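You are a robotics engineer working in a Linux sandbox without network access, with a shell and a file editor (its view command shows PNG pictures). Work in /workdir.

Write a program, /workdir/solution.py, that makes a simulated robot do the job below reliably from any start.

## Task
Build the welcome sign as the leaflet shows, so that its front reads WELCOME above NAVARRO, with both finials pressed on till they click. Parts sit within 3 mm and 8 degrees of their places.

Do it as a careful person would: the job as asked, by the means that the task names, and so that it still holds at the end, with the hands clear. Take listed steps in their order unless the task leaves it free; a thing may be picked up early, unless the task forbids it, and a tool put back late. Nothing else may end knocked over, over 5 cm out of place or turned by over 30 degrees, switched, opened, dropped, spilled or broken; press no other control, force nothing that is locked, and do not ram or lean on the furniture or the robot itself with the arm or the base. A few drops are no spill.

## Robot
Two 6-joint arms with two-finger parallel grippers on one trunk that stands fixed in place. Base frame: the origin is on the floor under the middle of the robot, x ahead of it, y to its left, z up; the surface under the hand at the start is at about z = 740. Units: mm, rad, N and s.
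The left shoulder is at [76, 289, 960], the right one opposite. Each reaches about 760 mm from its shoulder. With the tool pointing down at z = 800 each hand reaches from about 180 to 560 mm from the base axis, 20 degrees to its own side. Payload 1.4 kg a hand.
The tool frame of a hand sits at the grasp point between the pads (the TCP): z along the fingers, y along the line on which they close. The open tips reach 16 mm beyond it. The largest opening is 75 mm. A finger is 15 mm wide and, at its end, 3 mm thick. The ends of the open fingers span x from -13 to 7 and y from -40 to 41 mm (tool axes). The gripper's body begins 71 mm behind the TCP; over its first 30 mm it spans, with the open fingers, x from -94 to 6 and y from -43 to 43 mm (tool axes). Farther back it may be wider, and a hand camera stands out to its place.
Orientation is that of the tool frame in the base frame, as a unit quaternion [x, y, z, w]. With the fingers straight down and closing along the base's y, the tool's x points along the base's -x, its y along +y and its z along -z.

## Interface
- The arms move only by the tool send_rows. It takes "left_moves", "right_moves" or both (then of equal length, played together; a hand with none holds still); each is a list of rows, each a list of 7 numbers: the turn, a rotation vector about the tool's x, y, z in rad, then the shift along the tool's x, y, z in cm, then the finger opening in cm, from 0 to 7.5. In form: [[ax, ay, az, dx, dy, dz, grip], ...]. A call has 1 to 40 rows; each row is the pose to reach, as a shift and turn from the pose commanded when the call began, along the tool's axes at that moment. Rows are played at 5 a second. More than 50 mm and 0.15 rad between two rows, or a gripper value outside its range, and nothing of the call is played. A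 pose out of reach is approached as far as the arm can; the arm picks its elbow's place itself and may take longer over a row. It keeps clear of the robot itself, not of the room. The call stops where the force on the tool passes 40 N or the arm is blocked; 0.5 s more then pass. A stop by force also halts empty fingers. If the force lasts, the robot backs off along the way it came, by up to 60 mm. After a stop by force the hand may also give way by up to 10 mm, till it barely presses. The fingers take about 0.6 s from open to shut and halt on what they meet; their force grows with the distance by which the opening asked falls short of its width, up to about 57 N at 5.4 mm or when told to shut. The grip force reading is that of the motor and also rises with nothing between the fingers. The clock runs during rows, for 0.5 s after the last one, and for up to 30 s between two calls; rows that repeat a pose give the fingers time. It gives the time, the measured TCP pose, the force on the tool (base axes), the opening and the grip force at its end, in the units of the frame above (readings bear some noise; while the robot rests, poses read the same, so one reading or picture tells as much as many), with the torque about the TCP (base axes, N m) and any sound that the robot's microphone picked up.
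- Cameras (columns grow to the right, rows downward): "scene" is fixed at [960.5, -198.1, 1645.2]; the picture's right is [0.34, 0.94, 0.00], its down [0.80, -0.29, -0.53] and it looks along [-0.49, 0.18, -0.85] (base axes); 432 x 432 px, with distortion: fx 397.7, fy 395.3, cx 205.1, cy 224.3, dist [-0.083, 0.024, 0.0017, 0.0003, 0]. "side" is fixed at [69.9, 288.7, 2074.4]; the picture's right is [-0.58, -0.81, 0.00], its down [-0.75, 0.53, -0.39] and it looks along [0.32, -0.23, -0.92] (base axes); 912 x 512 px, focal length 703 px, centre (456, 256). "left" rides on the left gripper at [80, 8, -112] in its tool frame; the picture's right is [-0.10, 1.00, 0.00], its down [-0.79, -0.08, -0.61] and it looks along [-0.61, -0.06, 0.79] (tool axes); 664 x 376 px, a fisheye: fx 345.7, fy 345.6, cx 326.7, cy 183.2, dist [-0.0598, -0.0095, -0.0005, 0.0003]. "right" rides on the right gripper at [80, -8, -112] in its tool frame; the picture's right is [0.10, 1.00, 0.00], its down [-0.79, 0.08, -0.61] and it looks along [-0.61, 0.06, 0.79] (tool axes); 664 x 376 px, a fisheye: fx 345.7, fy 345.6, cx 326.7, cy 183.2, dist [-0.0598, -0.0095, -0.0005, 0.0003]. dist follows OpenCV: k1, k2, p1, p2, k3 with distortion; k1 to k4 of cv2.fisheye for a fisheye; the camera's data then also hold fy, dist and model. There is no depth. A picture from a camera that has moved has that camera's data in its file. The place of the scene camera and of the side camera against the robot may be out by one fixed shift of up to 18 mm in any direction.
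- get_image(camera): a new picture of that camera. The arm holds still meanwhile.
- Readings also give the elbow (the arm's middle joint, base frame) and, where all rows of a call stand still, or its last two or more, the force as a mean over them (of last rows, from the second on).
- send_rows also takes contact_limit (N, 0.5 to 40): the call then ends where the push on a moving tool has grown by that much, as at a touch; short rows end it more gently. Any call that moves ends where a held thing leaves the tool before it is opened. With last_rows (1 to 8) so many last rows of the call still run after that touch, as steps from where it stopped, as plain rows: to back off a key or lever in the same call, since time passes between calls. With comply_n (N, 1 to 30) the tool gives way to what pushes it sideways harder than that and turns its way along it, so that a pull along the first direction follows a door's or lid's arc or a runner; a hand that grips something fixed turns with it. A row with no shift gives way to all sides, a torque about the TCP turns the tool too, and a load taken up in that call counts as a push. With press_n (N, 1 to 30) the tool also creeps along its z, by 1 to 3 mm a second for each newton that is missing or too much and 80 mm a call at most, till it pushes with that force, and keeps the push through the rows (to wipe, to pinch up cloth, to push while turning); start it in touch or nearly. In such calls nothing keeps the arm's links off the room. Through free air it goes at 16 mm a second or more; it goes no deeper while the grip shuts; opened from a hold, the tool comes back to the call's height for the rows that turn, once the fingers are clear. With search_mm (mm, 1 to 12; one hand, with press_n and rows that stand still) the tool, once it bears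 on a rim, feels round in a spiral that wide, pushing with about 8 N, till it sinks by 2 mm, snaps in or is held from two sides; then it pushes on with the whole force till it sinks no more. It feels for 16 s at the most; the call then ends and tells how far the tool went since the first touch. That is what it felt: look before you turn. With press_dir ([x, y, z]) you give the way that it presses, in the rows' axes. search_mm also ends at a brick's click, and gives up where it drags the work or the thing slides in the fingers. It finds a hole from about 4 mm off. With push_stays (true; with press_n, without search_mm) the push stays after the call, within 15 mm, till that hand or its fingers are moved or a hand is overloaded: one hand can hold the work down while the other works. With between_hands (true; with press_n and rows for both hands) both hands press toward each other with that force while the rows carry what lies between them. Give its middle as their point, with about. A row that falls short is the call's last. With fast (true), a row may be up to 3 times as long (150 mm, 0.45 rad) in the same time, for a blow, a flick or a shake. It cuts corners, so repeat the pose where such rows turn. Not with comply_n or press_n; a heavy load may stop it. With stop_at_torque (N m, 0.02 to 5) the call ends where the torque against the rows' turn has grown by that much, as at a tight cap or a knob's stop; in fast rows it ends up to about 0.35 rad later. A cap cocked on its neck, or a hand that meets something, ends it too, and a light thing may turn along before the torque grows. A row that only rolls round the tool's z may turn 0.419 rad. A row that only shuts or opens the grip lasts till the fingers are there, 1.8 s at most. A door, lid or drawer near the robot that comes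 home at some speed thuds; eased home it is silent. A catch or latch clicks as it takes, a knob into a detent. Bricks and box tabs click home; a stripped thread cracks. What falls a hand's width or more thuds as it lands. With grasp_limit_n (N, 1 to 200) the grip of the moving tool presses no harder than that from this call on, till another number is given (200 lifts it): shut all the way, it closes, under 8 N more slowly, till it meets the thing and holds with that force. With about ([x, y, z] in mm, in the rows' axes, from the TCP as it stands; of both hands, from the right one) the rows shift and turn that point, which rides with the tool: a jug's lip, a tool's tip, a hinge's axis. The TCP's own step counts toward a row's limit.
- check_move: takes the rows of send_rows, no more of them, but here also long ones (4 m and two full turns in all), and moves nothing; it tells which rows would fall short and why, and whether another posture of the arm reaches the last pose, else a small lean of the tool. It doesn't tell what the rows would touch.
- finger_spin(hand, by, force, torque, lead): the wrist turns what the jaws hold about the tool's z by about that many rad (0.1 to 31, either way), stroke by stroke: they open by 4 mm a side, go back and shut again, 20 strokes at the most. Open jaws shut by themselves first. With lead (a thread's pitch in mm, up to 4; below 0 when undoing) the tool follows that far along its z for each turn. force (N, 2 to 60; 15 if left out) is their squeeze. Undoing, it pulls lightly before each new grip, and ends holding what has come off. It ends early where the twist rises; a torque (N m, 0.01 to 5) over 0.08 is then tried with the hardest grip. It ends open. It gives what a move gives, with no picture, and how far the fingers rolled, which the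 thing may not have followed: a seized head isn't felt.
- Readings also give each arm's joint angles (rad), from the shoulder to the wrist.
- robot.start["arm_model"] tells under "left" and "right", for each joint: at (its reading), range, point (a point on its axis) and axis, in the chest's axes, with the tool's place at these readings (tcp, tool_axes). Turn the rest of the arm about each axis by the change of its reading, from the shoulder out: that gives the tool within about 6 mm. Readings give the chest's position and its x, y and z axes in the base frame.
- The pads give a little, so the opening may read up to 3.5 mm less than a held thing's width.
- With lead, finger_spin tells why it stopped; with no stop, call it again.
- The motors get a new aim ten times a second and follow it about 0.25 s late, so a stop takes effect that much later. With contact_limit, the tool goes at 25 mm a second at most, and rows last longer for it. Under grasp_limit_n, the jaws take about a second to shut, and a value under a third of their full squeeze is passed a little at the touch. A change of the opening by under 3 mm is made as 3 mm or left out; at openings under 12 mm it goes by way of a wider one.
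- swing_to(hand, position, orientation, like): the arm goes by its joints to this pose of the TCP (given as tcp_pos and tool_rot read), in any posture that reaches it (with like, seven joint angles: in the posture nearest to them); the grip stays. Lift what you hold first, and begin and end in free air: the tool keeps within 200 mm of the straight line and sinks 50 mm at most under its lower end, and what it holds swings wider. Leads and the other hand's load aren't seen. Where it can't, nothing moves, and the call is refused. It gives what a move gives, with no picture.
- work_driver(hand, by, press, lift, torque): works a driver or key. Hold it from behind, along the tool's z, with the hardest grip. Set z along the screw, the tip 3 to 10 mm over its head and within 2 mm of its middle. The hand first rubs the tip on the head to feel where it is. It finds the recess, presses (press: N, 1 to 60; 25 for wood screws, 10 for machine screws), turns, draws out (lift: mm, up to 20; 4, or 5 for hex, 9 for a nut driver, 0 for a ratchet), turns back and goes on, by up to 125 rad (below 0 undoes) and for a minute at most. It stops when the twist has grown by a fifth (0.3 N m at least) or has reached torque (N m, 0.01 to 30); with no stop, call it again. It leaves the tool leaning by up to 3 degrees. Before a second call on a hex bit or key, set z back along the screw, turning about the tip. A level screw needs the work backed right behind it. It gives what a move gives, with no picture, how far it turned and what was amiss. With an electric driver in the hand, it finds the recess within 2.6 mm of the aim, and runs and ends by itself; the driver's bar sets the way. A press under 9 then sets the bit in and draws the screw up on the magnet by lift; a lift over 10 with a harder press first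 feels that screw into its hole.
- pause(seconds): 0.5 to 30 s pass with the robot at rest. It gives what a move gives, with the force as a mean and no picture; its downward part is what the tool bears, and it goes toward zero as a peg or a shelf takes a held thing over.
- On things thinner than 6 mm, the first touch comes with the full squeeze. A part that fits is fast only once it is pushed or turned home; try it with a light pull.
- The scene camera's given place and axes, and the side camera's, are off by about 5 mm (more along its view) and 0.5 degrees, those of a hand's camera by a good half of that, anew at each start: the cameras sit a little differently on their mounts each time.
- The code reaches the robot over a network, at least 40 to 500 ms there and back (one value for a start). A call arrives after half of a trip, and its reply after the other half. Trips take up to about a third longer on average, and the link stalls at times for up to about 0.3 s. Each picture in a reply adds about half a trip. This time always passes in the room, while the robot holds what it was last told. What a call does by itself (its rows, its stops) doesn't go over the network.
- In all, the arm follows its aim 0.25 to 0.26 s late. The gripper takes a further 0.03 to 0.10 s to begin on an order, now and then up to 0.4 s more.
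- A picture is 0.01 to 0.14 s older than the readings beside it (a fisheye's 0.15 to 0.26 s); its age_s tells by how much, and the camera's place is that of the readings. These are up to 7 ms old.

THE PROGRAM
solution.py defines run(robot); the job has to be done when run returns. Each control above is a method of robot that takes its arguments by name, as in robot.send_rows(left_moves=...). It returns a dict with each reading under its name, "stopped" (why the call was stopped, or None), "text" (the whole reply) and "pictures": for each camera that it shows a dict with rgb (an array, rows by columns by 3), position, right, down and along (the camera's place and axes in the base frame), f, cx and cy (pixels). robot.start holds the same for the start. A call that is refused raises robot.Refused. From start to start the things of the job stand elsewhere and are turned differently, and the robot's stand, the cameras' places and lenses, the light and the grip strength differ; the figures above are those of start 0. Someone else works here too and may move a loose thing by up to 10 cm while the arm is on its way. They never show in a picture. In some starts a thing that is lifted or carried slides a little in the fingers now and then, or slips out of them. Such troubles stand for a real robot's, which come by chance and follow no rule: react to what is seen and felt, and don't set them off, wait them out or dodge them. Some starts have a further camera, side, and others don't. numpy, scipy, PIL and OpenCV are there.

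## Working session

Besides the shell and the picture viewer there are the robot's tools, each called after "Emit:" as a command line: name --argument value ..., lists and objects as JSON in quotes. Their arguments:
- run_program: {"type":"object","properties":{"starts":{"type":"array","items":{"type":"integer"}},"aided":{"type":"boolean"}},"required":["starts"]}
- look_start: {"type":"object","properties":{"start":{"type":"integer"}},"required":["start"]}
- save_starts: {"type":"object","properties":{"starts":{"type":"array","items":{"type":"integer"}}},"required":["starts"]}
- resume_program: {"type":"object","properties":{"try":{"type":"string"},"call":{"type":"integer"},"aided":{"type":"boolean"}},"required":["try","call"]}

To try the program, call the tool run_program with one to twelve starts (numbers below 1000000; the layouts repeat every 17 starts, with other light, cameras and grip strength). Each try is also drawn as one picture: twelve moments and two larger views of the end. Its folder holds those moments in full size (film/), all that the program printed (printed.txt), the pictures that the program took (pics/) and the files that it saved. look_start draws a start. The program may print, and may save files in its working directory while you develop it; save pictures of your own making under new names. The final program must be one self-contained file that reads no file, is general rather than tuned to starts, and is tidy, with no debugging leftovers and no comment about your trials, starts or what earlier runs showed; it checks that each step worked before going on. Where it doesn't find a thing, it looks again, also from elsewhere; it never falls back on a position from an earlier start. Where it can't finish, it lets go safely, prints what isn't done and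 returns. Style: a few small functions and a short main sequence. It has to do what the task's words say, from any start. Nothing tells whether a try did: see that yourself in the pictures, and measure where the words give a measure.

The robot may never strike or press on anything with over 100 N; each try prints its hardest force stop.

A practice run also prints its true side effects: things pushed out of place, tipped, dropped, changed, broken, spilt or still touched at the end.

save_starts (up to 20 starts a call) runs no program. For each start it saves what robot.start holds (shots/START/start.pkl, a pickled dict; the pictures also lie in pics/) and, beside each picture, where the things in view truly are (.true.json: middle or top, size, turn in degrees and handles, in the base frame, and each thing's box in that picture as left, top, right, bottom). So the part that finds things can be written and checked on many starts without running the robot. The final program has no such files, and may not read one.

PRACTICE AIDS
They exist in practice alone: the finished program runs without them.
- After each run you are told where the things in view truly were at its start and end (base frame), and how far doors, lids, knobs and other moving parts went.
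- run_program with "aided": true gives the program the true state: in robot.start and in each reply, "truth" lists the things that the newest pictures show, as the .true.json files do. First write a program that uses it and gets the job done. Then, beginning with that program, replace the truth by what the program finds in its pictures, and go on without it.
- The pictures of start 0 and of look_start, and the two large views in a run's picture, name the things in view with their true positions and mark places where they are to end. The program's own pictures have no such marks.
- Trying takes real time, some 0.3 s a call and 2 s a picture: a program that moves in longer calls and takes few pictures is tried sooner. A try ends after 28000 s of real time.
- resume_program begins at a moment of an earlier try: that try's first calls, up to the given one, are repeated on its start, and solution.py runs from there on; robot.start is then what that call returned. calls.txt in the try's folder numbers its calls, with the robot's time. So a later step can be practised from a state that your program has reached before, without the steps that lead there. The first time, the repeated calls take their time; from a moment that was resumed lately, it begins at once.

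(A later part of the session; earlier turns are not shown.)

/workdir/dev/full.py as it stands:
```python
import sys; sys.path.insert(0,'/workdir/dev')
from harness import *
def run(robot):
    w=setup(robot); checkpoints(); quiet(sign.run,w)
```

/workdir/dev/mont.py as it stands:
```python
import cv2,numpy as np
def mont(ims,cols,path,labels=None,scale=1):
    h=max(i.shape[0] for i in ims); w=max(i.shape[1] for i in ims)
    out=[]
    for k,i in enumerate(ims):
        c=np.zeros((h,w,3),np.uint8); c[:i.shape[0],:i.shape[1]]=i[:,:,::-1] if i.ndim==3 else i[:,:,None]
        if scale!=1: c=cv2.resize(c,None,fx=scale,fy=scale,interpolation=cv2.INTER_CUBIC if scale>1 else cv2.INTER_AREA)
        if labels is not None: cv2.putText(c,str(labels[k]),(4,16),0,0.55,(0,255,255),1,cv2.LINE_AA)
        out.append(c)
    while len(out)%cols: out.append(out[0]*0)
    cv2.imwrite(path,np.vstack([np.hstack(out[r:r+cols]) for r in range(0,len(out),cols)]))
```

Emit:
run_program --starts '[31,32,33,34,35,36,37,38]'

```text
start 31: the program ran to its end; ended at 1870 s after 867 calls; force stops 0; side effects: none; picture: runs/031_start31/film.png
truly, at the start (base frame, mm): sign base middle [615.0, 53.0, 753.0], turned -79.0 degrees; sign post middle [643.0, 364.0, 808.0], turned -89.0 degrees; sign post middle [645.0, 294.0, 808.0], turned -89.0 degrees; letter rail middle [427.0, -16.0, 751.0], turned -77.0 degrees; letter block middle [537.0, -304.0, 763.0], turned -78.0 degrees; letter block middle [455.0, 323.0, 763.0], turned -84.0 degrees; letter block middle [527.0, -253.0, 763.0], turned -98.0 degrees; letter block middle [545.0, 391.0, 763.0], turned -61.0 degrees; letter block middle [612.0, -168.0, 763.0], turned -99.0 degrees; letter block middle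 [477.0, 249.0, 763.0], turned -92.0 degrees; letter block middle [404.0, -230.0, 763.0], turned -69.0 degrees; letter block middle [553.0, 463.0, 763.0], turned -122.0 degrees; letter block middle [532.0, -159.0, 763.0], turned -96.0 degrees; letter block middle [376.0, 410.0, 763.0], turned -125.0 degrees; letter block middle [559.0, 310.0, 763.0], turned -55.0 degrees; letter block middle [456.0, -262.0, 763.0], turned -100.0 degrees
truly, at the end (base frame, mm): sign base middle [447.0, 37.0, 753.0], turned -90.0 degrees; sign post middle [480.0, 187.0, 808.0], turned -90.0 degrees; sign post middle [482.0, -112.0, 808.0], turned -180.0 degrees; letter rail middle [481.0, 38.0, 843.0], turned -90.0 degrees; letter block middle [481.0, 152.0, 865.0], turned -90.0 degrees; letter block middle [481.0, 114.0, 865.0], turned -90.0 degrees; letter block middle [481.0, 77.0, 865.0], turned -90.0 degrees; letter block middle [481.0, 38.0, 865.0], turned -91.0 degrees; letter block middle [414.0, -77.0, 777.0], turned -90.0 degrees; letter block middle [482.0, -37.0, 865.0], turned -90.0 degrees; letter block middle [482.0, -76.0, 865.0], turned -90.0 degrees; letter block middle [412.0, 152.0, 777.0], turned -90.0 degrees; letter block middle [413.0, 38.0, 777.0], turned -91.0 degrees; letter block middle [413.0, 76.0, 777.0], turned -90.0 degrees; letter block middle [413.0, 114.0, 777.0], turned -90.0 degrees; letter block middle [414.0, -38.0, 777.0], turned -90.0 degrees
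The sign is built.

start 32: the program ran to its end; ended at 1420 s after 629 calls; force stops 0; side effects: none; picture: runs/031_start32/film.png
truly, at the start (base frame, mm): sign base middle [524.0, -51.0, 753.0], turned -70.0 degrees; sign post middle [629.0, 274.0, 808.0], turned -96.0 degrees; sign post middle [622.0, 205.0, 808.0], turned -96.0 degrees; letter rail middle [315.0, -64.0, 751.0], turned -79.0 degrees; letter block middle [346.0, -342.0, 763.0], turned -127.0 degrees; letter block middle [343.0, 250.0, 763.0], turned -84.0 degrees; letter block middle [289.0, -330.0, 763.0], turned -99.0 degrees; letter block middle [322.0, 179.0, 763.0], turned -85.0 degrees; letter block middle [507.0, -265.0, 763.0], turned -72.0 degrees; letter block middle [473.0, 168.0, 763.0], turned -62.0 degrees; letter block middle [514.0, -373.0, 763.0], turned -75.0 degrees; letter block middle [437.0, 380.0, 763.0], turned -84.0 degrees; letter block middle [416.0, -334.0, 763.0], turned -119.0 degrees; letter block middle [405.0, 250.0, 763.0], turned -121.0 degrees; letter block middle [517.0, 216.0, 763.0], turned -66.0 degrees; letter block middle [380.0, -269.0, 763.0], turned -69.0 degrees
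truly, at the end (base frame, mm): sign base middle [444.0, -34.0, 753.0], turned -90.0 degrees; sign post middle [479.0, -184.0, 808.0], turned -180.0 degrees; sign post middle [478.0, 116.0, 808.0], turned -89.0 degrees; letter rail middle [479.0, -34.0, 843.0], turned -90.0 degrees; letter block middle [346.0, -342.0, 763.0], turned -127.0 degrees; letter block middle [343.0, 250.0, 763.0], turned -84.0 degrees; letter block middle [289.0, -330.0, 763.0], turned -99.0 degrees; letter block middle [322.0, 179.0, 763.0], turned -85.0 degrees; letter block middle [411.0, -149.0, 777.0], turned -90.0 degrees; letter block middle [473.0, 168.0, 763.0], turned -62.0 degrees; letter block middle [514.0, -373.0, 763.0], turned -75.0 degrees; letter block middle [410.0, 80.0, 777.0], turned -92.0 degrees; letter block middle [410.0, -34.0, 777.0], turned -91.0 degrees; letter block middle [411.0, 4.0, 777.0], turned -90.0 degrees; letter block middle [410.0, 42.0, 777.0], turned -91.0 degrees; letter block middle [411.0, -110.0, 777.0], turned -91.0 degrees
The sign is not done: could not find every finial. Still to be put in: finial, letter W, letter E, letter L, letter C, letter O, letter M, letter E.

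start 33: the program ran to its end; ended at 1428 s after 572 calls; force stops 0; side effects: none; picture: runs/031_start33/film.png
truly, at the start (base frame, mm): sign base middle [575.0, -18.0, 753.0], turned -85.0 degrees; sign post middle [642.0, 349.0, 808.0], turned -76.0 degrees; sign post middle [659.0, 281.0, 808.0], turned -76.0 degrees; letter rail middle [399.0, -40.0, 751.0], turned -107.0 degrees; letter block middle [621.0, -358.0, 763.0], turned -79.0 degrees; letter block middle [573.0, 377.0, 763.0], turned -84.0 degrees; letter block middle [399.0, -314.0, 763.0], turned -114.0 degrees; letter block middle [401.0, 197.0, 763.0], turned -67.0 degrees; letter block middle [559.0, -255.0, 763.0], turned -91.0 degrees; letter block middle [492.0, 203.0, 763.0], turned -100.0 degrees; letter block middle [375.0, -262.0, 763.0], turned -110.0 degrees; letter block middle [517.0, 360.0, 763.0], turned -62.0 degrees; letter block middle [486.0, -363.0, 763.0], turned -92.0 degrees; letter block middle [399.0, 265.0, 763.0], turned -127.0 degrees; letter block middle [565.0, 317.0, 763.0], turned -104.0 degrees; letter block middle [564.0, -306.0, 763.0], turned -101.0 degrees
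truly, at the end (base frame, mm): sign base middle [446.0, -12.0, 753.0], turned -90.0 degrees; sign post middle [481.0, 138.0, 808.0], turned 180.0 degrees; sign post middle [480.0, -162.0, 808.0], turned -180.0 degrees; letter rail middle [480.0, -11.0, 843.0], turned -90.0 degrees; letter block middle [480.0, 103.0, 865.0], turned -90.0 degrees; letter block middle [480.0, 65.0, 865.0], turned -90.0 degrees; letter block middle [480.0, 27.0, 865.0], turned -90.0 degrees; letter block middle [480.0, -11.0, 865.0], turned -90.0 degrees; letter block middle [411.0, -125.0, 777.0], turned -90.0 degrees; letter block middle [480.0, -87.0, 865.0], turned -91.0 degrees; letter block middle [479.0, -125.0, 865.0], turned -91.0 degrees; letter block middle [413.0, 103.0, 777.0], turned -92.0 degrees; letter block middle [412.0, -11.0, 777.0], turned -92.0 degrees; letter block middle [413.0, 27.0, 777.0], turned -91.0 degrees; letter block middle [412.0, 65.0, 777.0], turned -91.0 degrees; letter block middle [412.0, -87.0, 777.0], turned -92.0 degrees
The sign is built.

start 34: the program ran to its end; ended at 1257 s after 544 calls; force stops 0; side effects: none; picture: runs/031_start34/film.png
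truly, at the start (base frame, mm): sign base middle [576.0, 4.0, 753.0], turned -97.0 degrees; sign post middle [619.0, 319.0, 808.0], turned -104.0 degrees; sign post middle [602.0, 251.0, 808.0], turned -104.0 degrees; letter rail middle [365.0, -38.0, 751.0], turned -82.0 degrees; letter block middle [603.0, -322.0, 763.0], turned -83.0 degrees; letter block middle [514.0, 339.0, 763.0], turned -91.0 degrees; letter block middle [373.0, -401.0, 763.0], turned -73.0 degrees; letter block middle [320.0, 264.0, 763.0], turned -58.0 degrees; letter block middle [454.0, -175.0, 763.0], turned -63.0 degrees; letter block middle [503.0, 218.0, 763.0], turned -69.0 degrees; letter block middle [463.0, -269.0, 763.0], turned -80.0 degrees; letter block middle [464.0, 428.0, 763.0], turned -89.0 degrees; letter block middle [513.0, -247.0, 763.0], turned -61.0 degrees; letter block middle [375.0, 314.0, 763.0], turned -112.0 degrees; letter block middle [495.0, 284.0, 763.0], turned -103.0 degrees; letter block middle [583.0, -238.0, 763.0], turned -108.0 degrees
truly, at the end (base frame, mm): sign base middle [453.0, -2.0, 753.0], turned -80.0 degrees; sign post middle [514.0, -143.0, 808.0], turned 101.0 degrees; sign post middle [460.0, 152.0, 808.0], turned -79.0 degrees; letter rail middle [487.0, 5.0, 843.0], turned -80.0 degrees; letter block middle [466.0, 117.0, 865.0], turned -79.0 degrees; letter block middle [473.0, 80.0, 865.0], turned -80.0 degrees; letter block middle [480.0, 43.0, 865.0], turned -80.0 degrees; letter block middle [487.0, 5.0, 865.0], turned -80.0 degrees; letter block middle [441.0, -120.0, 777.0], turned -80.0 degrees; letter block middle [501.0, -70.0, 865.0], turned -80.0 degrees; letter block middle [507.0, -107.0, 865.0], turned -80.0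 degrees; letter block middle [400.0, 104.0, 777.0], turned -80.0 degrees; letter block middle [420.0, -8.0, 777.0], turned -81.0 degrees; letter block middle [413.0, 30.0, 777.0], turned -80.0 degrees; letter block middle [406.0, 67.0, 777.0], turned -81.0 degrees; letter block middle [434.0, -82.0, 777.0], turned -81.0 degrees
The sign is built.

start 35: the program ran to its end; ended at 1256 s after 558 calls; force stops 0; side effects: none; picture: runs/031_start35/film.png
truly, at the start (base frame, mm): sign base middle [529.0, 46.0, 753.0], turned -99.0 degrees; sign post middle [614.0, 416.0, 808.0], turned -90.0 degrees; sign post middle [614.0, 346.0, 808.0], turned -90.0 degrees; letter rail middle [382.0, 47.0, 751.0], turned -90.0 degrees; letter block middle [566.0, -339.0, 763.0], turned -112.0 degrees; letter block middle [530.0, 390.0, 763.0], turned -101.0 degrees; letter block middle [377.0, -264.0, 763.0], turned -71.0 degrees; letter block middle [405.0, 404.0, 763.0], turned -80.0 degrees; letter block middle [650.0, -85.0, 763.0], turned -64.0 degrees; letter block middle [618.0, 266.0, 763.0], turned -115.0 degrees; letter block middle [479.0, -226.0, 763.0], turned -105.0 degrees; letter block middle [484.0, 355.0, 763.0], turned -59.0 degrees; letter block middle [459.0, -300.0, 763.0], turned -62.0 degrees; letter block middle [320.0, 376.0, 763.0], turned -97.0 degrees; letter block middle [508.0, 272.0, 763.0], turned -93.0 degrees; letter block middle [649.0, -222.0, 763.0], turned -134.0 degrees
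truly, at the end (base frame, mm): sign base middle [449.0, 15.0, 753.0], turned -87.0 degrees; sign post middle [476.0, 166.0, 808.0], turned -87.0 degrees; sign post middle [490.0, -133.0, 808.0], turned -177.0 degrees; letter rail middle [483.0, 17.0, 843.0], turned -87.0 degrees; letter block middle [477.0, 131.0, 865.0], turned -87.0 degrees; letter block middle [480.0, 93.0, 865.0], turned -87.0 degrees; letter block middle [481.0, 55.0, 865.0], turned -87.0 degrees; letter block middle [483.0, 17.0, 865.0], turned -88.0 degrees; letter block middle [420.0, -101.0, 777.0], turned -87.0 degrees; letter block middle [486.0, -59.0, 865.0], turned -87.0 degrees; letter block middle [487.0, -97.0, 865.0], turned -88.0 degrees; letter block middle [410.0, 128.0, 777.0], turned -88.0 degrees; letter block middle [415.0, 14.0, 777.0], turned -89.0 degrees; letter block middle [414.0, 52.0, 777.0], turned -88.0 degrees; letter block middle [412.0, 90.0, 777.0], turned -89.0 degrees; letter block middle [418.0, -62.0, 777.0], turned -87.0 degrees
The sign is built.

start 36: the program ran to its end; ended at 1194 s after 532 calls; force stops 0; side effects: none; picture: runs/031_start36/film.png
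truly, at the start (base frame, mm): sign base middle [505.0, 11.0, 753.0], turned -94.0 degrees; sign post middle [674.0, 288.0, 808.0], turned -66.0 degrees; sign post middle [703.0, 224.0, 808.0], turned -66.0 degrees; letter rail middle [375.0, 4.0, 751.0], turned -98.0 degrees; letter block middle [560.0, -369.0, 763.0], turned -114.0 degrees; letter block middle [505.0, 347.0, 763.0], turned -71.0 degrees; letter block middle [446.0, -428.0, 763.0], turned -63.0 degrees; letter block middle [402.0, 257.0, 763.0], turned -87.0 degrees; letter block middle [616.0, -173.0, 763.0], turned -83.0 degrees; letter block middle [485.0, 234.0, 763.0], turned -107.0 degrees; letter block middle [442.0, -274.0, 763.0], turned -107.0 degrees; letter block middle [578.0, 342.0, 763.0], turned -123.0 degrees; letter block middle [538.0, -226.0, 763.0], turned -61.0 degrees; letter block middle [324.0, 246.0, 763.0], turned -118.0 degrees; letter block middle [521.0, 292.0, 763.0], turned -61.0 degrees; letter block middle [444.0, -220.0, 763.0], turned -118.0 degrees
truly, at the end (base frame, mm): sign base middle [443.0, 1.0, 753.0], turned -91.0 degrees; sign post middle [479.0, 151.0, 808.0], turned -1.0 degrees; sign post middle [475.0, -149.0, 808.0], turned 179.0 degrees; letter rail middle [477.0, 1.0, 843.0], turned -91.0 degrees; letter block middle [478.0, 115.0, 865.0], turned -91.0 degrees; letter block middle [478.0, 78.0, 865.0], turned -90.0 degrees; letter block middle [477.0, 40.0, 865.0], turned -90.0 degrees; letter block middle [477.0, 2.0, 865.0], turned -91.0 degrees; letter block middle [408.0, -113.0, 777.0], turned -90.0 degrees; letter block middle [476.0, -74.0, 865.0], turned -91.0 degrees; letter block middle [476.0, -112.0, 865.0], turned -90.0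 degrees; letter block middle [411.0, 116.0, 777.0], turned -92.0 degrees; letter block middle [409.0, 2.0, 777.0], turned -92.0 degrees; letter block middle [410.0, 40.0, 777.0], turned -91.0 degrees; letter block middle [411.0, 78.0, 777.0], turned -91.0 degrees; letter block middle [409.0, -74.0, 777.0], turned -91.0 degrees
The sign is built.

start 37: the program ran to its end; ended at 1190 s after 526 calls; force stops 0; side effects: none; picture: runs/031_start37/film.png
truly, at the start (base frame, mm): sign base middle [518.0, -51.0, 753.0], turned -94.0 degrees; sign post middle [567.0, 251.0, 808.0], turned -97.0 degrees; sign post middle [558.0, 182.0, 808.0], turned -97.0 degrees; letter rail middle [337.0, -97.0, 751.0], turned -102.0 degrees; letter block middle [583.0, -372.0, 763.0], turned -100.0 degrees; letter block middle [434.0, 279.0, 763.0], turned -109.0 degrees; letter block middle [330.0, -460.0, 763.0], turned -110.0 degrees; letter block middle [275.0, 141.0, 763.0], turned -55.0 degrees; letter block middle [428.0, -291.0, 763.0], turned -78.0 degrees; letter block middle [437.0, 197.0, 763.0], turned -86.0 degrees; letter block middle [258.0, -282.0, 763.0], turned -74.0 degrees; letter block middle [374.0, 379.0, 763.0], turned -117.0 degrees; letter block middle [398.0, -348.0, 763.0], turned -90.0 degrees; letter block middle [297.0, 307.0, 763.0], turned -105.0 degrees; letter block middle [485.0, 236.0, 763.0], turned -66.0 degrees; letter block middle [526.0, -309.0, 763.0], turned -122.0 degrees
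truly, at the end (base frame, mm): sign base middle [456.0, -39.0, 753.0], turned -90.0 degrees; sign post middle [489.0, 111.0, 808.0], turned -90.0 degrees; sign post middle [490.0, -190.0, 808.0], turned -180.0 degrees; letter rail middle [490.0, -39.0, 843.0], turned -90.0 degrees; letter block middle [489.0, 75.0, 865.0], turned -90.0 degrees; letter block middle [490.0, 37.0, 865.0], turned -90.0 degrees; letter block middle [489.0, -2.0, 865.0], turned -90.0 degrees; letter block middle [490.0, -40.0, 865.0], turned -90.0 degrees; letter block middle [423.0, -154.0, 777.0], turned -90.0 degrees; letter block middle [490.0, -114.0, 867.0], turned -90.0 degrees; letter block middle [490.0, -153.0, 865.0], turned -90.0 degrees; letter block middle [422.0, 75.0, 777.0], turned -92.0 degrees; letter block middle [422.0, -39.0, 777.0], turned -91.0 degrees; letter block middle [422.0, -1.0, 777.0], turned -90.0 degrees; letter block middle [422.0, 37.0, 777.0], turned -91.0 degrees; letter block middle [422.0, -115.0, 777.0], turned -91.0 degrees
The sign is built.

start 38: the program ran to its end; ended at 1438 s after 631 calls; force stops 0; side effects: none; picture: runs/031_start38/film.png
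truly, at the start (base frame, mm): sign base middle [425.0, -18.0, 753.0], turned -93.0 degrees; sign post middle [585.0, 338.0, 808.0], turned -86.0 degrees; sign post middle [590.0, 268.0, 808.0], turned -86.0 degrees; letter rail middle [297.0, -21.0, 751.0], turned -94.0 degrees; letter block middle [304.0, -343.0, 763.0], turned -89.0 degrees; letter block middle [485.0, 238.0, 763.0], turned -127.0 degrees; letter block middle [225.0, -257.0, 763.0], turned -74.0 degrees; letter block middle [380.0, 276.0, 763.0], turned -86.0 degrees; letter block middle [557.0, -255.0, 763.0], turned -88.0 degrees; letter block middle [440.0, 224.0, 763.0], turned -78.0 degrees; letter block middle [430.0, -245.0, 763.0], turned -109.0 degrees; letter block middle [426.0, 348.0, 763.0], turned -118.0 degrees; letter block middle [479.0, -278.0, 763.0], turned -80.0 degrees; letter block middle [271.0, 289.0, 763.0], turned -83.0 degrees; letter block middle [554.0, 184.0, 763.0], turned -67.0 degrees; letter block middle [445.0, -329.0, 763.0], turned -94.0 degrees
truly, at the end (base frame, mm): sign base middle [422.0, -19.0, 753.0], turned -93.0 degrees; sign post middle [462.0, 130.0, 808.0], turned -93.0 degrees; sign post middle [449.0, -170.0, 808.0], turned 88.0 degrees; letter rail middle [456.0, -20.0, 843.0], turned 87.0 degrees; letter block middle [461.0, 94.0, 865.0], turned -93.0 degrees; letter block middle [459.0, 56.0, 865.0], turned -93.0 degrees; letter block middle [457.0, 19.0, 865.0], turned -93.0 degrees; letter block middle [456.0, -20.0, 865.0], turned -92.0 degrees; letter block middle [383.0, -131.0, 777.0], turned -92.0 degrees; letter block middle [453.0, -95.0, 865.0], turned -94.0 degrees; letter block middle [451.0, -133.0, 865.0], turned -93.0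 degrees; letter block middle [393.0, 97.0, 777.0], turned -94.0 degrees; letter block middle [388.0, -17.0, 777.0], turned -93.0 degrees; letter block middle [390.0, 21.0, 777.0], turned -92.0 degrees; letter block middle [391.0, 59.0, 777.0], turned -94.0 degrees; letter block middle [385.0, -93.0, 777.0], turned -93.0 degrees
The sign is built.
```

View /workdir/runs/031_start32/film.png

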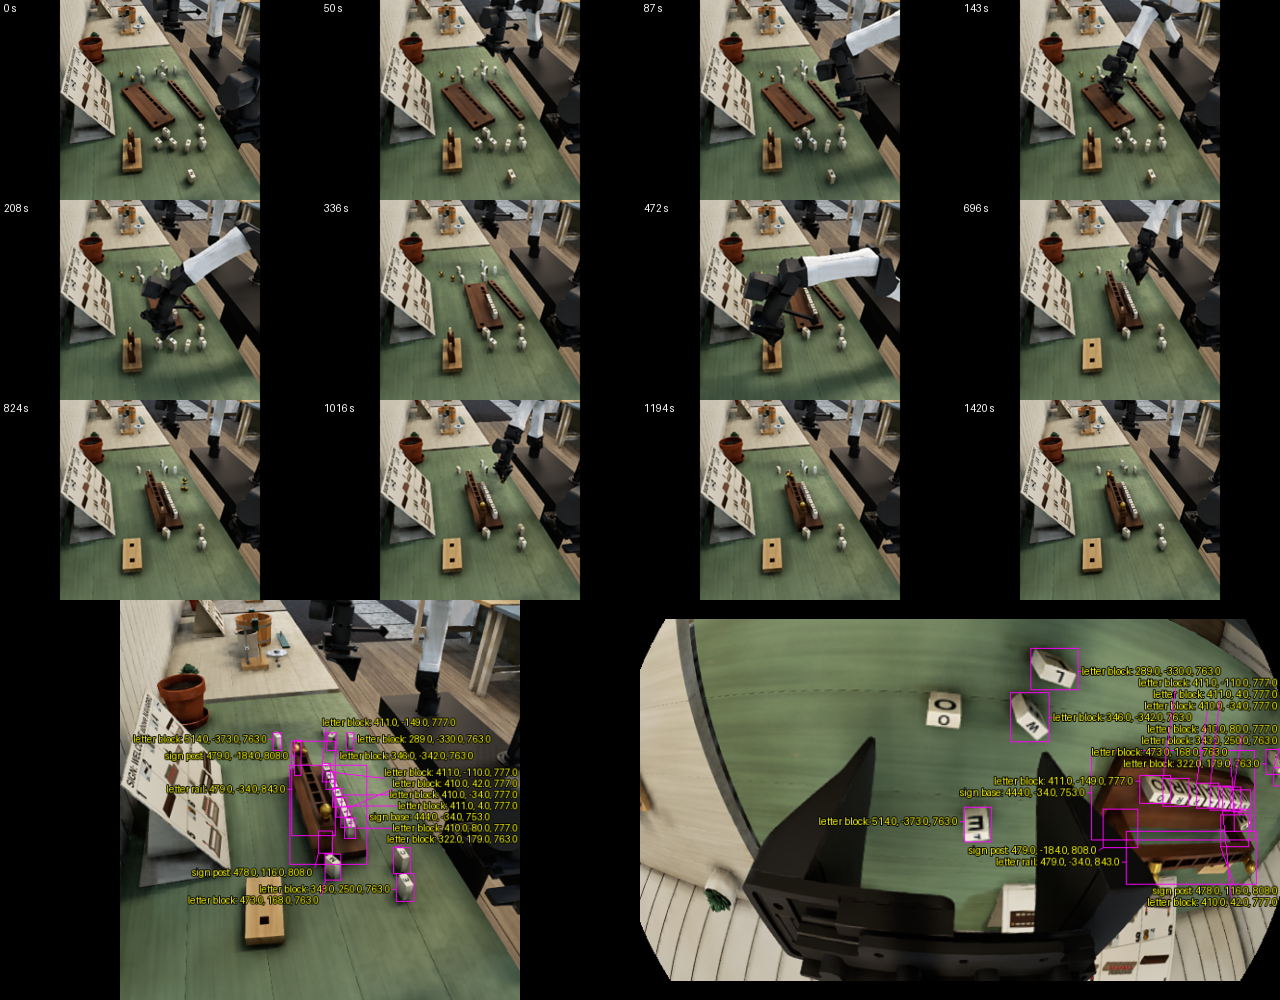

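```bash
cd /workdir/runs/031_start32; ls; ls film; ls pics | wc -l; ls pics | tail -30 | tr '\n' ' '; sed -n 1,3p calls.txt; grep -n -i -E "thud|snap|left the|slip" calls.txt | head -20; cat /workdir/dev/v.py | head -40
```

```text
calls.txt
film
film.png
pics
printed.txt
solution.py
00_0s.png
01_50s.png
02_87s.png
03_143s.png
04_208s.png
05_336s.png
06_472s.png
07_696s.png
08_824s.png
09_1016s.png
10_1194s.png
11_1420s.png
444
657_left.json 657_left.png 659_left.json 659_left.png 662_right.json 662_right.png 664_right.json 664_right.png 666_right.json 666_right.png 668_right.json 668_right.png 670_right.json 670_right.png 672_right.json 672_right.png 674_right.json 674_right.png 677_left.json 677_left.png 679_left.json 679_left.png 682_left.json 682_left.png 685_right.json 685_right.png 687_right.json 687_right.png 689_right.json 689_right.png 1 0.9 s swing_to
2 2.4 s send_rows
3 3.4 s swing_to
"python3 v.py run n1 n2 ... : montage of logged views"
from harness import *
import sys
run=sys.argv[1]; ns=[int(a) for a in sys.argv[2:]]
al=view_numbers(run)
if len(ns)==2 and ns[1]<0: ns=[n for n in al if n>=ns[0]][:-ns[1]]
mont([show(load_view(run,n)) for n in ns],2 if len(ns)<5 else 3,'/workdir/tmp/a.png',ns,1 if len(ns)<5 else .75)
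```

```bash
cd /workdir/runs/031_start32; grep get_image calls.txt | awk '{print $1":"$2}' | tr '\n' ' ' | tail -c 1300; echo; ls pics/*.png | sed 's/pics\///; s/.png//' | tail -110 | tr '\n' ' '
```

```text
 314:753.0 316:755.4 318:758.1 320:760.9 322:763.5 324:766.2 326:769.0 331:788.3 335:795.7 337:802.3 348:837.6 352:845.0 354:852.8 357:860.1 365:879.4 380:919.8 383:931.6 387:949.4 393:971.5 397:978.9 399:987.7 407:1008.7 411:1016.1 413:1021.3 415:1025.4 423:1044.7 425:1047.5 427:1050.7 429:1053.0 431:1055.6 433:1058.1 435:1062.0 437:1065.2 439:1068.3 442:1078.0 444:1081.2 446:1084.3 448:1089.8 450:1093.0 452:1096.2 455:1104.7 457:1107.4 459:1110.1 462:1118.0 464:1120.6 466:1123.1 468:1125.4 470:1128.0 472:1130.5 474:1133.5 477:1140.7 479:1143.2 481:1146.0 483:1148.5 485:1151.7 487:1154.0 489:1157.0 492:1166.8 494:1170.0 496:1173.1 499:1183.3 501:1186.0 503:1188.8 506:1196.9 508:1199.4 510:1202.2 512:1204.9 514:1207.7 516:1210.4 518:1213.1 521:1220.3 523:1223.1 525:1225.6 527:1228.0 529:1230.9 531:1233.9 533:1236.8 536:1247.2 538:1250.3 540:1253.4 543:1263.8 545:1266.5 547:1269.3 550:1278.0 552:1280.1 554:1282.8 556:1285.2 558:1288.3 560:1290.7 562:1293.6 565:1301.2 567:1303.9 569:1306.5 571:1309.2 573:1311.7 575:1314.3 577:1317.4 579:1323.9 581:1326.7 583:1329.4 586:1337.8 588:1340.3 590:1343.4 592:1345.6 594:1348.1 596:1351.3 598:1355.0 601:1362.0 603:1364.8 605:1368.3 607:1371.2 609:1374.1 611:1377.8 613:1382.0 616:1391.3 618:1394.4 620:1397.6 623:1407.5 625:1410.3 627:1413.0 
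400_left 404_left 406_left 409_left 418_left 434_right 437_right 441_left 448_right 452_right 454_right 462_right 467_right 469_right 471_right 479_right 481_right 483_right 485_right 487_right 489_right 491_right 493_right 495_right 499_left 501_left 503_left 505_left 507_left 509_left 512_right 514_right 516_right 519_left 521_left 523_left 525_left 527_left 530_left 532_left 535_right 537_right 539_right 541_right 543_right 545_right 547_right 550_left 552_left 554_left 557_right 559_right 561_right 565_left 567_left 569_left 571_left 573_left 575_left 577_left 580_right 582_right 584_right 586_right 588_right 590_right 592_right 595_left 597_left 599_left 603_right 605_right 607_right 610_left 612_left 614_left 616_left 618_left 620_left 622_left 625_right 627_right 629_right 631_right 633_right 635_right 637_right 639_right 642_right 644_right 647_left 649_left 651_left 653_left 655_left 657_left 659_left 662_right 664_right 666_right 668_right 670_right 672_right 674_right 677_left 679_left 682_left 685_right 687_right 689_right 
```

```bash
cd /workdir/runs/031_start32; python3 - <<'E'
import cv2,numpy as np
ns='434_right 437_right 441_left 448_right 452_right 454_right 462_right 467_right 469_right'.split()
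ims=[]
for n in ns:
    im=cv2.imread(f'pics/{n}.png'); cv2.putText(im,n,(10,25),0,.8,(0,255,255),2); ims.append(cv2.resize(im,None,fx=.8,fy=.8,interpolation=cv2.INTER_AREA))
cv2.imwrite('/workdir/tmp/a.png',np.vstack([np.hstack(ims[i:i+3]) for i in (0,3,6)]))
E
```

```text
(no output)
```

View /workdir/tmp/a.png

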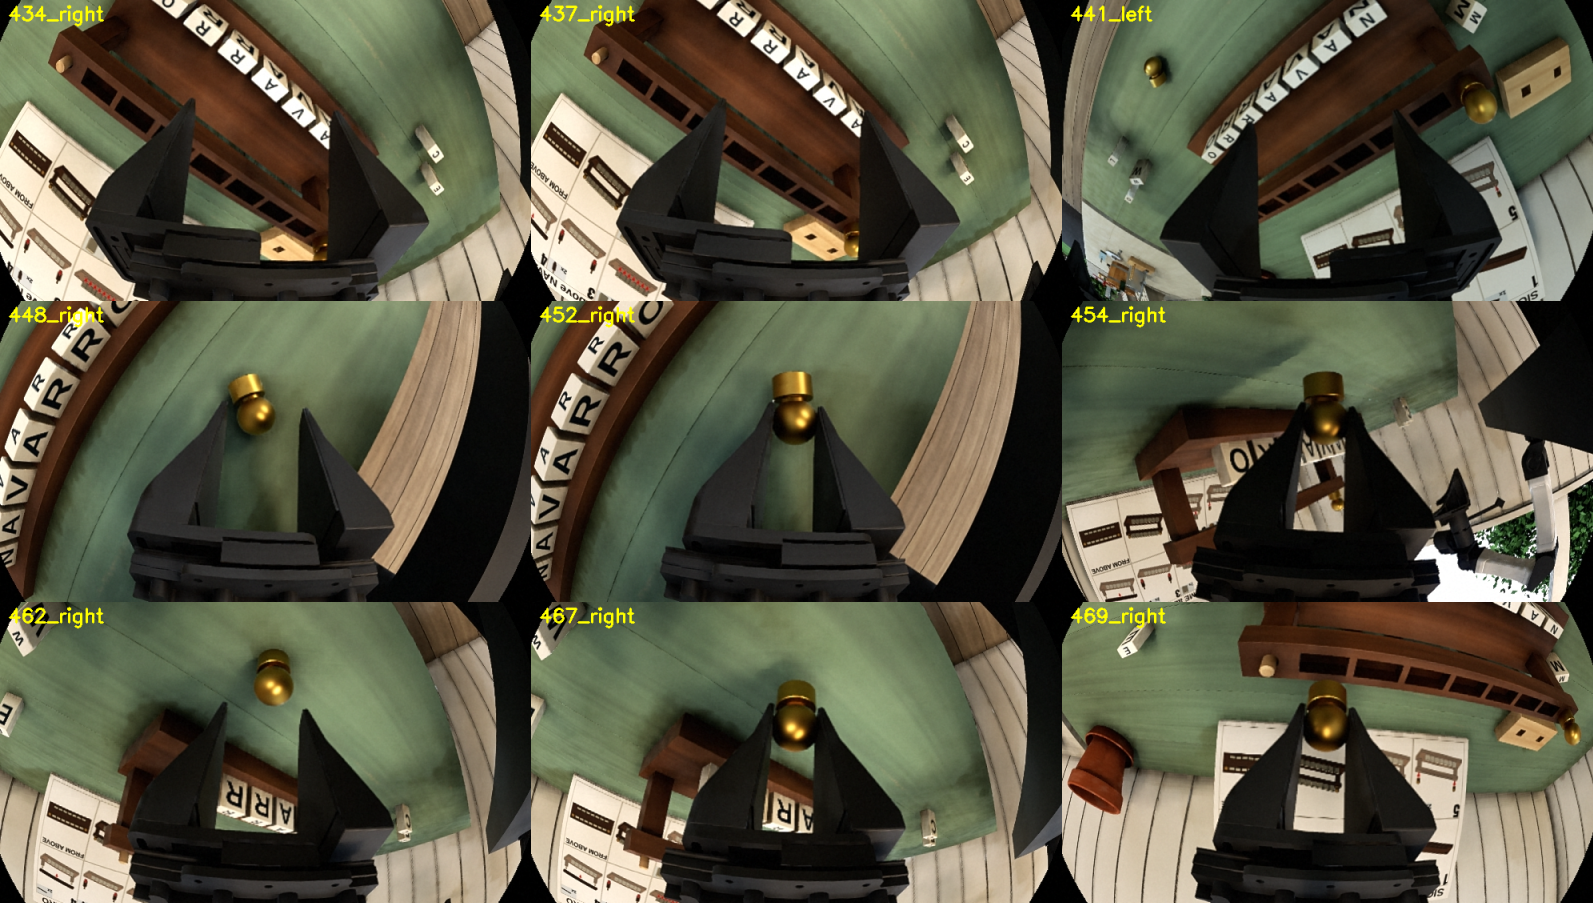

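```bash
cd /workdir/runs/031_start32; cat > /workdir/dev/p.py <<'E'
"python3 p.py run n1 n2 ... | n -count: montage of a run's raw pictures"
import cv2,numpy as np,glob,sys,os
run=sys.argv[1]; ns=[int(a) for a in sys.argv[2:]]
al={int(os.path.basename(f).split('_')[0]):f for f in glob.glob(f'/workdir/runs/{run}/pics/*.png') if 'left' in f or 'right' in f}
if len(ns)==2 and ns[1]<0: ns=[n for n in sorted(al) if n>=ns[0]][:-ns[1]]
ims=[]; k=2 if len(ns)<5 else 3; s=1 if k==2 else .75
for n in ns:
    im=cv2.imread(al[n]); cv2.putText(im,os.path.basename(al[n])[:-4],(10,25),0,.8,(0,255,255),2); ims.append(cv2.resize(im,None,fx=s,fy=s,interpolation=cv2.INTER_AREA))
ims+=[ims[0]*0]*(-len(ims)%k)
cv2.imwrite('/workdir/tmp/a.png',np.vstack([np.hstack(ims[i:i+k]) for i in range(0,len(ims),k)]))
E
python3 /workdir/dev/p.py 031_start32 471 -12
```

```text
(no output)
```

View /workdir/tmp/a.png

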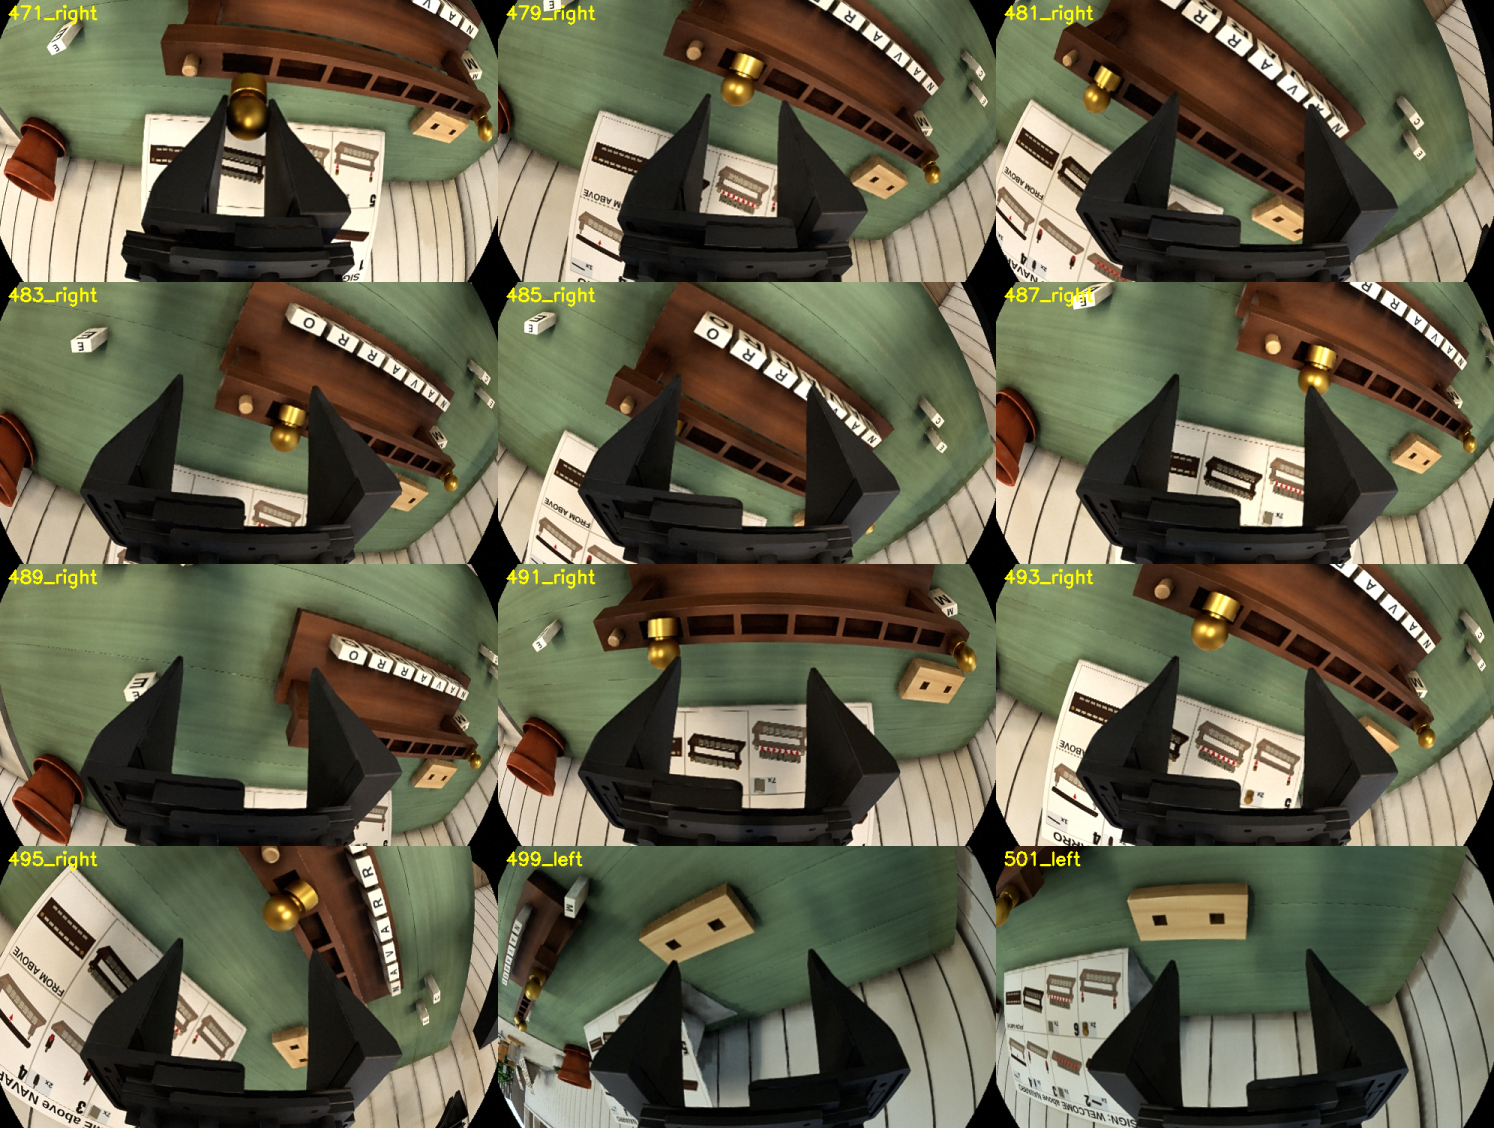

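```bash
cd /workdir; cp dev/full.py solution.py; rm -rf runs/028_*
```

```text
(no output)
```

Emit:
run_program --starts '[32,31]'

```text
start 32: the program ran to its end; ended at 1328 s after 532 calls; force stops 0; side effects: none; picture: runs/032_start32/film.png
truly, at the start (base frame, mm): sign base middle [524.0, -51.0, 753.0], turned -70.0 degrees; sign post middle [629.0, 274.0, 808.0], turned -96.0 degrees; sign post middle [622.0, 205.0, 808.0], turned -96.0 degrees; letter rail middle [315.0, -64.0, 751.0], turned -79.0 degrees; letter block middle [346.0, -342.0, 763.0], turned -127.0 degrees; letter block middle [343.0, 250.0, 763.0], turned -84.0 degrees; letter block middle [289.0, -330.0, 763.0], turned -99.0 degrees; letter block middle [322.0, 179.0, 763.0], turned -85.0 degrees; letter block middle [507.0, -265.0, 763.0], turned -72.0 degrees; letter block middle [473.0, 168.0, 763.0], turned -62.0 degrees; letter block middle [514.0, -373.0, 763.0], turned -75.0 degrees; letter block middle [437.0, 380.0, 763.0], turned -84.0 degrees; letter block middle [416.0, -334.0, 763.0], turned -119.0 degrees; letter block middle [405.0, 250.0, 763.0], turned -121.0 degrees; letter block middle [517.0, 216.0, 763.0], turned -66.0 degrees; letter block middle [380.0, -269.0, 763.0], turned -69.0 degrees
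truly, at the end (base frame, mm): sign base middle [443.0, -51.0, 753.0], turned -90.0 degrees; sign post middle [475.0, 99.0, 808.0], turned -180.0 degrees; sign post middle [477.0, -200.0, 808.0], turned 90.0 degrees; letter rail middle [476.0, -50.0, 843.0], turned -90.0 degrees; letter block middle [475.0, 64.0, 865.0], turned -90.0 degrees; letter block middle [476.0, 26.0, 865.0], turned -89.0 degrees; letter block middle [476.0, -12.0, 865.0], turned -90.0 degrees; letter block middle [476.0, -49.0, 865.0], turned -90.0 degrees; letter block middle [410.0, -165.0, 777.0], turned -90.0 degrees; letter block middle [477.0, -126.0, 865.0], turned -92.0 degrees; letter block middle [477.0, -164.0, 865.0], turned -89.0 degrees; letter block middle [408.0, 63.0, 777.0], turned -91.0 degrees; letter block middle [409.0, -51.0, 777.0], turned -91.0 degrees; letter block middle [409.0, -13.0, 777.0], turned -89.0 degrees; letter block middle [408.0, 25.0, 777.0], turned -91.0 degrees; letter block middle [410.0, -126.0, 777.0], turned -90.0 degrees
[530 1321s]    reads letter W W 0.43
The sign is built.

start 31: the program ran to its end; ended at 1302 s after 576 calls; force stops 0; side effects: none; picture: runs/032_start31/film.png
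truly, at the start (base frame, mm): sign base middle [615.0, 53.0, 753.0], turned -79.0 degrees; sign post middle [643.0, 364.0, 808.0], turned -89.0 degrees; sign post middle [645.0, 294.0, 808.0], turned -89.0 degrees; letter rail middle [427.0, -16.0, 751.0], turned -77.0 degrees; letter block middle [537.0, -304.0, 763.0], turned -78.0 degrees; letter block middle [455.0, 323.0, 763.0], turned -84.0 degrees; letter block middle [527.0, -253.0, 763.0], turned -98.0 degrees; letter block middle [545.0, 391.0, 763.0], turned -61.0 degrees; letter block middle [612.0, -168.0, 763.0], turned -99.0 degrees; letter block middle [477.0, 249.0, 763.0], turned -92.0 degrees; letter block middle [404.0, -230.0, 763.0], turned -69.0 degrees; letter block middle [553.0, 463.0, 763.0], turned -122.0 degrees; letter block middle [532.0, -159.0, 763.0], turned -96.0 degrees; letter block middle [376.0, 410.0, 763.0], turned -125.0 degrees; letter block middle [559.0, 310.0, 763.0], turned -55.0 degrees; letter block middle [456.0, -262.0, 763.0], turned -100.0 degrees
truly, at the end (base frame, mm): sign base middle [450.0, 38.0, 753.0], turned -90.0 degrees; sign post middle [484.0, -112.0, 808.0], turned -180.0 degrees; sign post middle [483.0, 188.0, 808.0], turned -90.0 degrees; letter rail middle [483.0, 38.0, 843.0], turned -90.0 degrees; letter block middle [482.0, 152.0, 865.0], turned -90.0 degrees; letter block middle [483.0, 114.0, 865.0], turned -90.0 degrees; letter block middle [483.0, 76.0, 865.0], turned -90.0 degrees; letter block middle [483.0, 38.0, 865.0], turned -91.0 degrees; letter block middle [416.0, -76.0, 777.0], turned -88.0 degrees; letter block middle [483.0, -37.0, 865.0], turned -90.0 degrees; letter block middle [483.0, -76.0, 865.0], turned -90.0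 degrees; letter block middle [416.0, 152.0, 777.0], turned -90.0 degrees; letter block middle [415.0, 38.0, 777.0], turned -91.0 degrees; letter block middle [416.0, 76.0, 777.0], turned -90.0 degrees; letter block middle [416.0, 114.0, 777.0], turned -90.0 degrees; letter block middle [416.0, -38.0, 777.0], turned -90.0 degrees
[574 1294s]    reads letter E E 0.51
The sign is built.
```

```bash
cd /workdir/dev; cat dbg.py; cat ../runs/031_start32/pics/434_right.json; sed -n 325,392p ../runs/031_start32/calls.txt | tr '\n' ';'; ls ../runs/031_start32/pics/*.png | sed 's/.*\///; s/.png//' | tail -135 | head -30 | tr '\n' ' '
```

```text
import sys; sys.path.insert(0,'/workdir/dev')
from sign import *
import sign, pickle, time
from mont import mont
np.set_printoptions(precision=2,suppress=True,linewidth=170)
def camera_of(pic): return pose(Rotation.from_matrix(np.array([pic['right'],pic['down'],pic['along']]).T).as_matrix(),pic['position'])
def show(view,parts=(),scale=1,crop=None,mask=False,others=None):
    im=(np.clip(view.rgb*view.balance*0.5,0,1)**0.8*255).astype(np.uint8)
    if mask: im[view.clear<128]=im[view.clear<128]//2+np.uint8([0,0,90])
    im=cv2.resize(im,None,fx=scale,fy=scale,interpolation=cv2.INTER_CUBIC)
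    for p in parts:
        s=Scan(view,p.shape,p.pose,[o for o in (parts if others is None else others) if o is not p],2)
        if not s.count: continue
        o,w=s.peaks()
        for u,a,b in zip(s.pixels,o,w):
            c=(0,255,255) if abs(a)<0.8 and b>0.3 else (255,0,255)
            x,y=np.int32(((u+0.5)*scale-0.5).round())
            im[max(y,0):y+1+(scale>1),max(x,0):x+1+(scale>1)]=c
    if crop is not None:
        c,w,h=crop; u,v=np.int32(view.project(np.array(c,float))*scale)
        u=np.clip(u-w//2,0,im.shape[1]-w); v=np.clip(v-h//2,0,im.shape[0]-h); im=im[v:v+h,u:u+w]
    return np.ascontiguousarray(im[::-1,::-1])
import json,glob
def load_view(run,n):
    d=pickle.load(open(f'/workdir/runs/{run}/views/{n:03d}.pkl','rb'))
    ns=view_numbers(run); fs=sorted(glob.glob(f'/workdir/runs/{run}/pics/*_left.png')+glob.glob(f'/workdir/runs/{run}/pics/*_right.png'),key=lambda f:int(f.split('/')[-1].split('_')[0]))
    fs=[fs[ns.index(n)-len(ns)]]
    pic=json.load(open(fs[0][:-4]+'.json')); pic['rgb']=cv2.imread(fs[0])[:,:,::-1]
    v=View(pic,d['camera'],d['table'],d['mount'],d['opening']); v.read=d['read']; v.n=n; v.name=d['name']; return v
def view_numbers(run): return sorted(int(f[-20:].split('/')[-1][:-4]) for f in glob.glob(f'/workdir/runs/{run}/views/*.pkl'))
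def top_view(scene,extra=()):
    im=np.zeros(scene.from_edge.shape+(3,),np.uint8); im[scene.from_edge>0]=(40,90,40); im[scene.from_leaflet<0]=(160,160,160)
    im=np.ascontiguousarray(im.transpose(1,0,2)[::-1,::-1])
    px=lambda P: np.int32(np.c_[len(MAP_Y)-1-(P[:,1]-MAP_Y[0])/CELL,len(MAP_X)-1-(P[:,0]-MAP_X[0])/CELL].round())
    for p in list(scene.parts)+list(extra):
        P=px(apply(p.pose,p.shape.points)); cv2.polylines(im,[cv2.convexHull(P)],True,(255,60,60) if p in extra else (255,255,255))
        if p.letter: cv2.putText(im,p.letter,tuple(int(c) for c in P.mean(0)+[-5,-6]),0,.45,(255,255,0))
    return im
import copyreg
def _shape(n): return getattr(sign,n)
copyreg.pickle(Shape,lambda s:(_shape,([k for k,v in vars(sign).items() if v is s][0],)))
{"position": [342.4, -111.6, 1017.3], "right": [-0.7382, 0.6743, -0.0186], "down": [0.5279, 0.5946, 0.6064], "along": [0.42, 0.4378, -0.7949], "f": 345.7, "cx": 326.7, "cy": 183.2, "fy": 345.6, "dist": [-0.0598, -0.0095, -0.0005, 0.0003], "model": "fisheye", "age_s": 0.182}325 768.7 s send_rows;326 769.0 s get_image;327 778.3 s send_rows;328 781.5 s send_rows;329 784.7 s send_rows;330 788.0 s send_rows;331 788.3 s get_image;332 791.8 s send_rows;333 793.6 s send_rows;334 795.4 s send_rows;335 795.7 s get_image;336 801.9 s send_rows;337 802.3 s get_image;338 806.2 s send_rows;339 809.4 s send_rows;340 812.4 s send_rows;341 814.5 s send_rows;342 816.3 s send_rows;343 818.7 s send_rows;344 823.6 s send_rows;345 830.8 s send_rows;346 834.0 s send_rows;347 837.2 s send_rows;348 837.6 s get_image;349 841.0 s send_rows;350 842.8 s send_rows;351 844.7 s send_rows;352 845.0 s get_image;353 852.5 s send_rows;354 852.8 s get_image;355 856.6 s send_rows;356 859.8 s send_rows;357 860.1 s get_image;358 864.7 s send_rows;359 867.3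 s send_rows;360 869.3 s send_rows;361 871.2 s send_rows;362 873.8 s send_rows;363 875.8 s send_rows;364 879.1 s send_rows;365 879.4 s get_image;366 883.0 s send_rows;367 884.8 s send_rows;368 887.2 s send_rows;369 889.6 s send_rows;370 892.1 s send_rows;371 894.9 s send_rows;372 897.0 s send_rows;373 899.2 s send_rows;374 903.7 s send_rows;375 910.4 s send_rows;376 911.5 s send_rows;377 912.5 s send_rows;378 913.6 s send_rows;379 919.5 s send_rows;380 919.8 s get_image;381 926.2 s send_rows;382 931.3 s send_rows;383 931.6 s get_image;384 938.3 s send_rows;385 945.0 s send_rows;386 949.0 s send_rows;387 949.4 s get_image;388 954.7 s send_rows;389 961.4 s send_rows;390 964.6 s send_rows;391 967.9 s send_rows;392 971.1 s send_rows;300_left 302_left 304_left 309_left 314_right 318_right 320_right 324_right 331_right 335_right 339_right 342_right 351_left 356_left 362_right 364_right 366_right 368_right 370_right 372_right 374_right 376_right 382_right 386_right 388_right 400_left 404_left 406_left 409_left 418_left 
```

```bash
cd /workdir/dev; python3 p.py 031_start32 400 404 406 409 418 434; grep -n "^\[.*\(==\|take\|pressed\|TROUBLE\)" ../runs/032_start32/log.txt | sed -n '/finial/,$p' | head -40
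```

```text
279:[316 755s] take finial right [ 565.8 -289.1  740. ]/-89.4/0.1 lean 20.07 final True
289:[331 798s] == advance 9
290:[331 798s] take finial left [ 322.6 -145.6  740. ]/-142.8/0.0 lean 20.00 final True
306:[349 848s] == advance 8
307:[349 848s] take finial left [477.5 105.7 852.1]/-115.0/0.0 lean 8.00 final False
314:[355 862s]    pressed 12 [ 0.22  0.28 -1.56] [-0.3, -0.9, 11.5] 
315:[356 864s]    pressed 20 [ 0.61  0.88 -2.61] [-1.5, 0.4, 17.9] 
317:[357 866s]    pressed 26 [-0.4   1.5  -5.01] [0.3, -1.1, 24.3] snap
318:[360 873s] == advance 8
319:[360 873s] take finial right [ 629.9 -352.3  740. ]/-90.0/0.0 lean 25.03 final True
338:[379 920s] == advance 7
339:[379 920s] take finial right [ 482.6 -195.8  853.5]/-76.1/0.0 lean 8.00 final False
346:[385 934s]    pressed 12 [-0.21  0.4  -2.  ] [-1.8, -0.2, 10.4] 
347:[386 936s]    pressed 20 [-0.62  0.69 -2.99] [0.2, -0.1, 17.3] 
349:[387 938s]    pressed 26 [-0.93  0.98 -5.07] [0.3, -0.5, 22.9] snap
350:[390 945s] == advance 7
351:[390 945s] take letter W right [ 338.5 -331.6  739.7]/-126.2/0.1 lean 30.07 final True
370:[408 994s] == advance 6
371:[408 994s] take letter E left [344.8 255.1 739.8]/-81.9/0.1 lean 25.09 final True
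388:[425 1043s] == advance 5
389:[425 1043s] take letter L right [ 291.7 -329.9  739.9]/-91.2/0.1 lean 14.99 final True
407:[443 1089s] == advance 4
408:[443 1089s] take letter C right [322.8 184.2 739.8]/-85.2/0.2 lean 25.16 final True
427:[461 1139s] == advance 3
428:[461 1139s] take letter O right [ 341.1 -425.5  739.9]/-93.8/0.0 lean 24.97 final True
445:[477 1182s] == advance 2
446:[477 1182s] take letter M left [473.3 172.2 739.8]/-62.6/0.2 lean 52.55 final False
457:[493 1222s] == advance 2
458:[493 1222s] take letter M right [364.5 164.6 739.9]/-75.3/0.0 lean 25.00 final True
475:[510 1272s] == advance 1
476:[510 1272s] take letter E right [ 515.5 -367.8  739.8]/-74.6/0.3 lean 25.22 final True
493:[526 1314s] == advance 0
```

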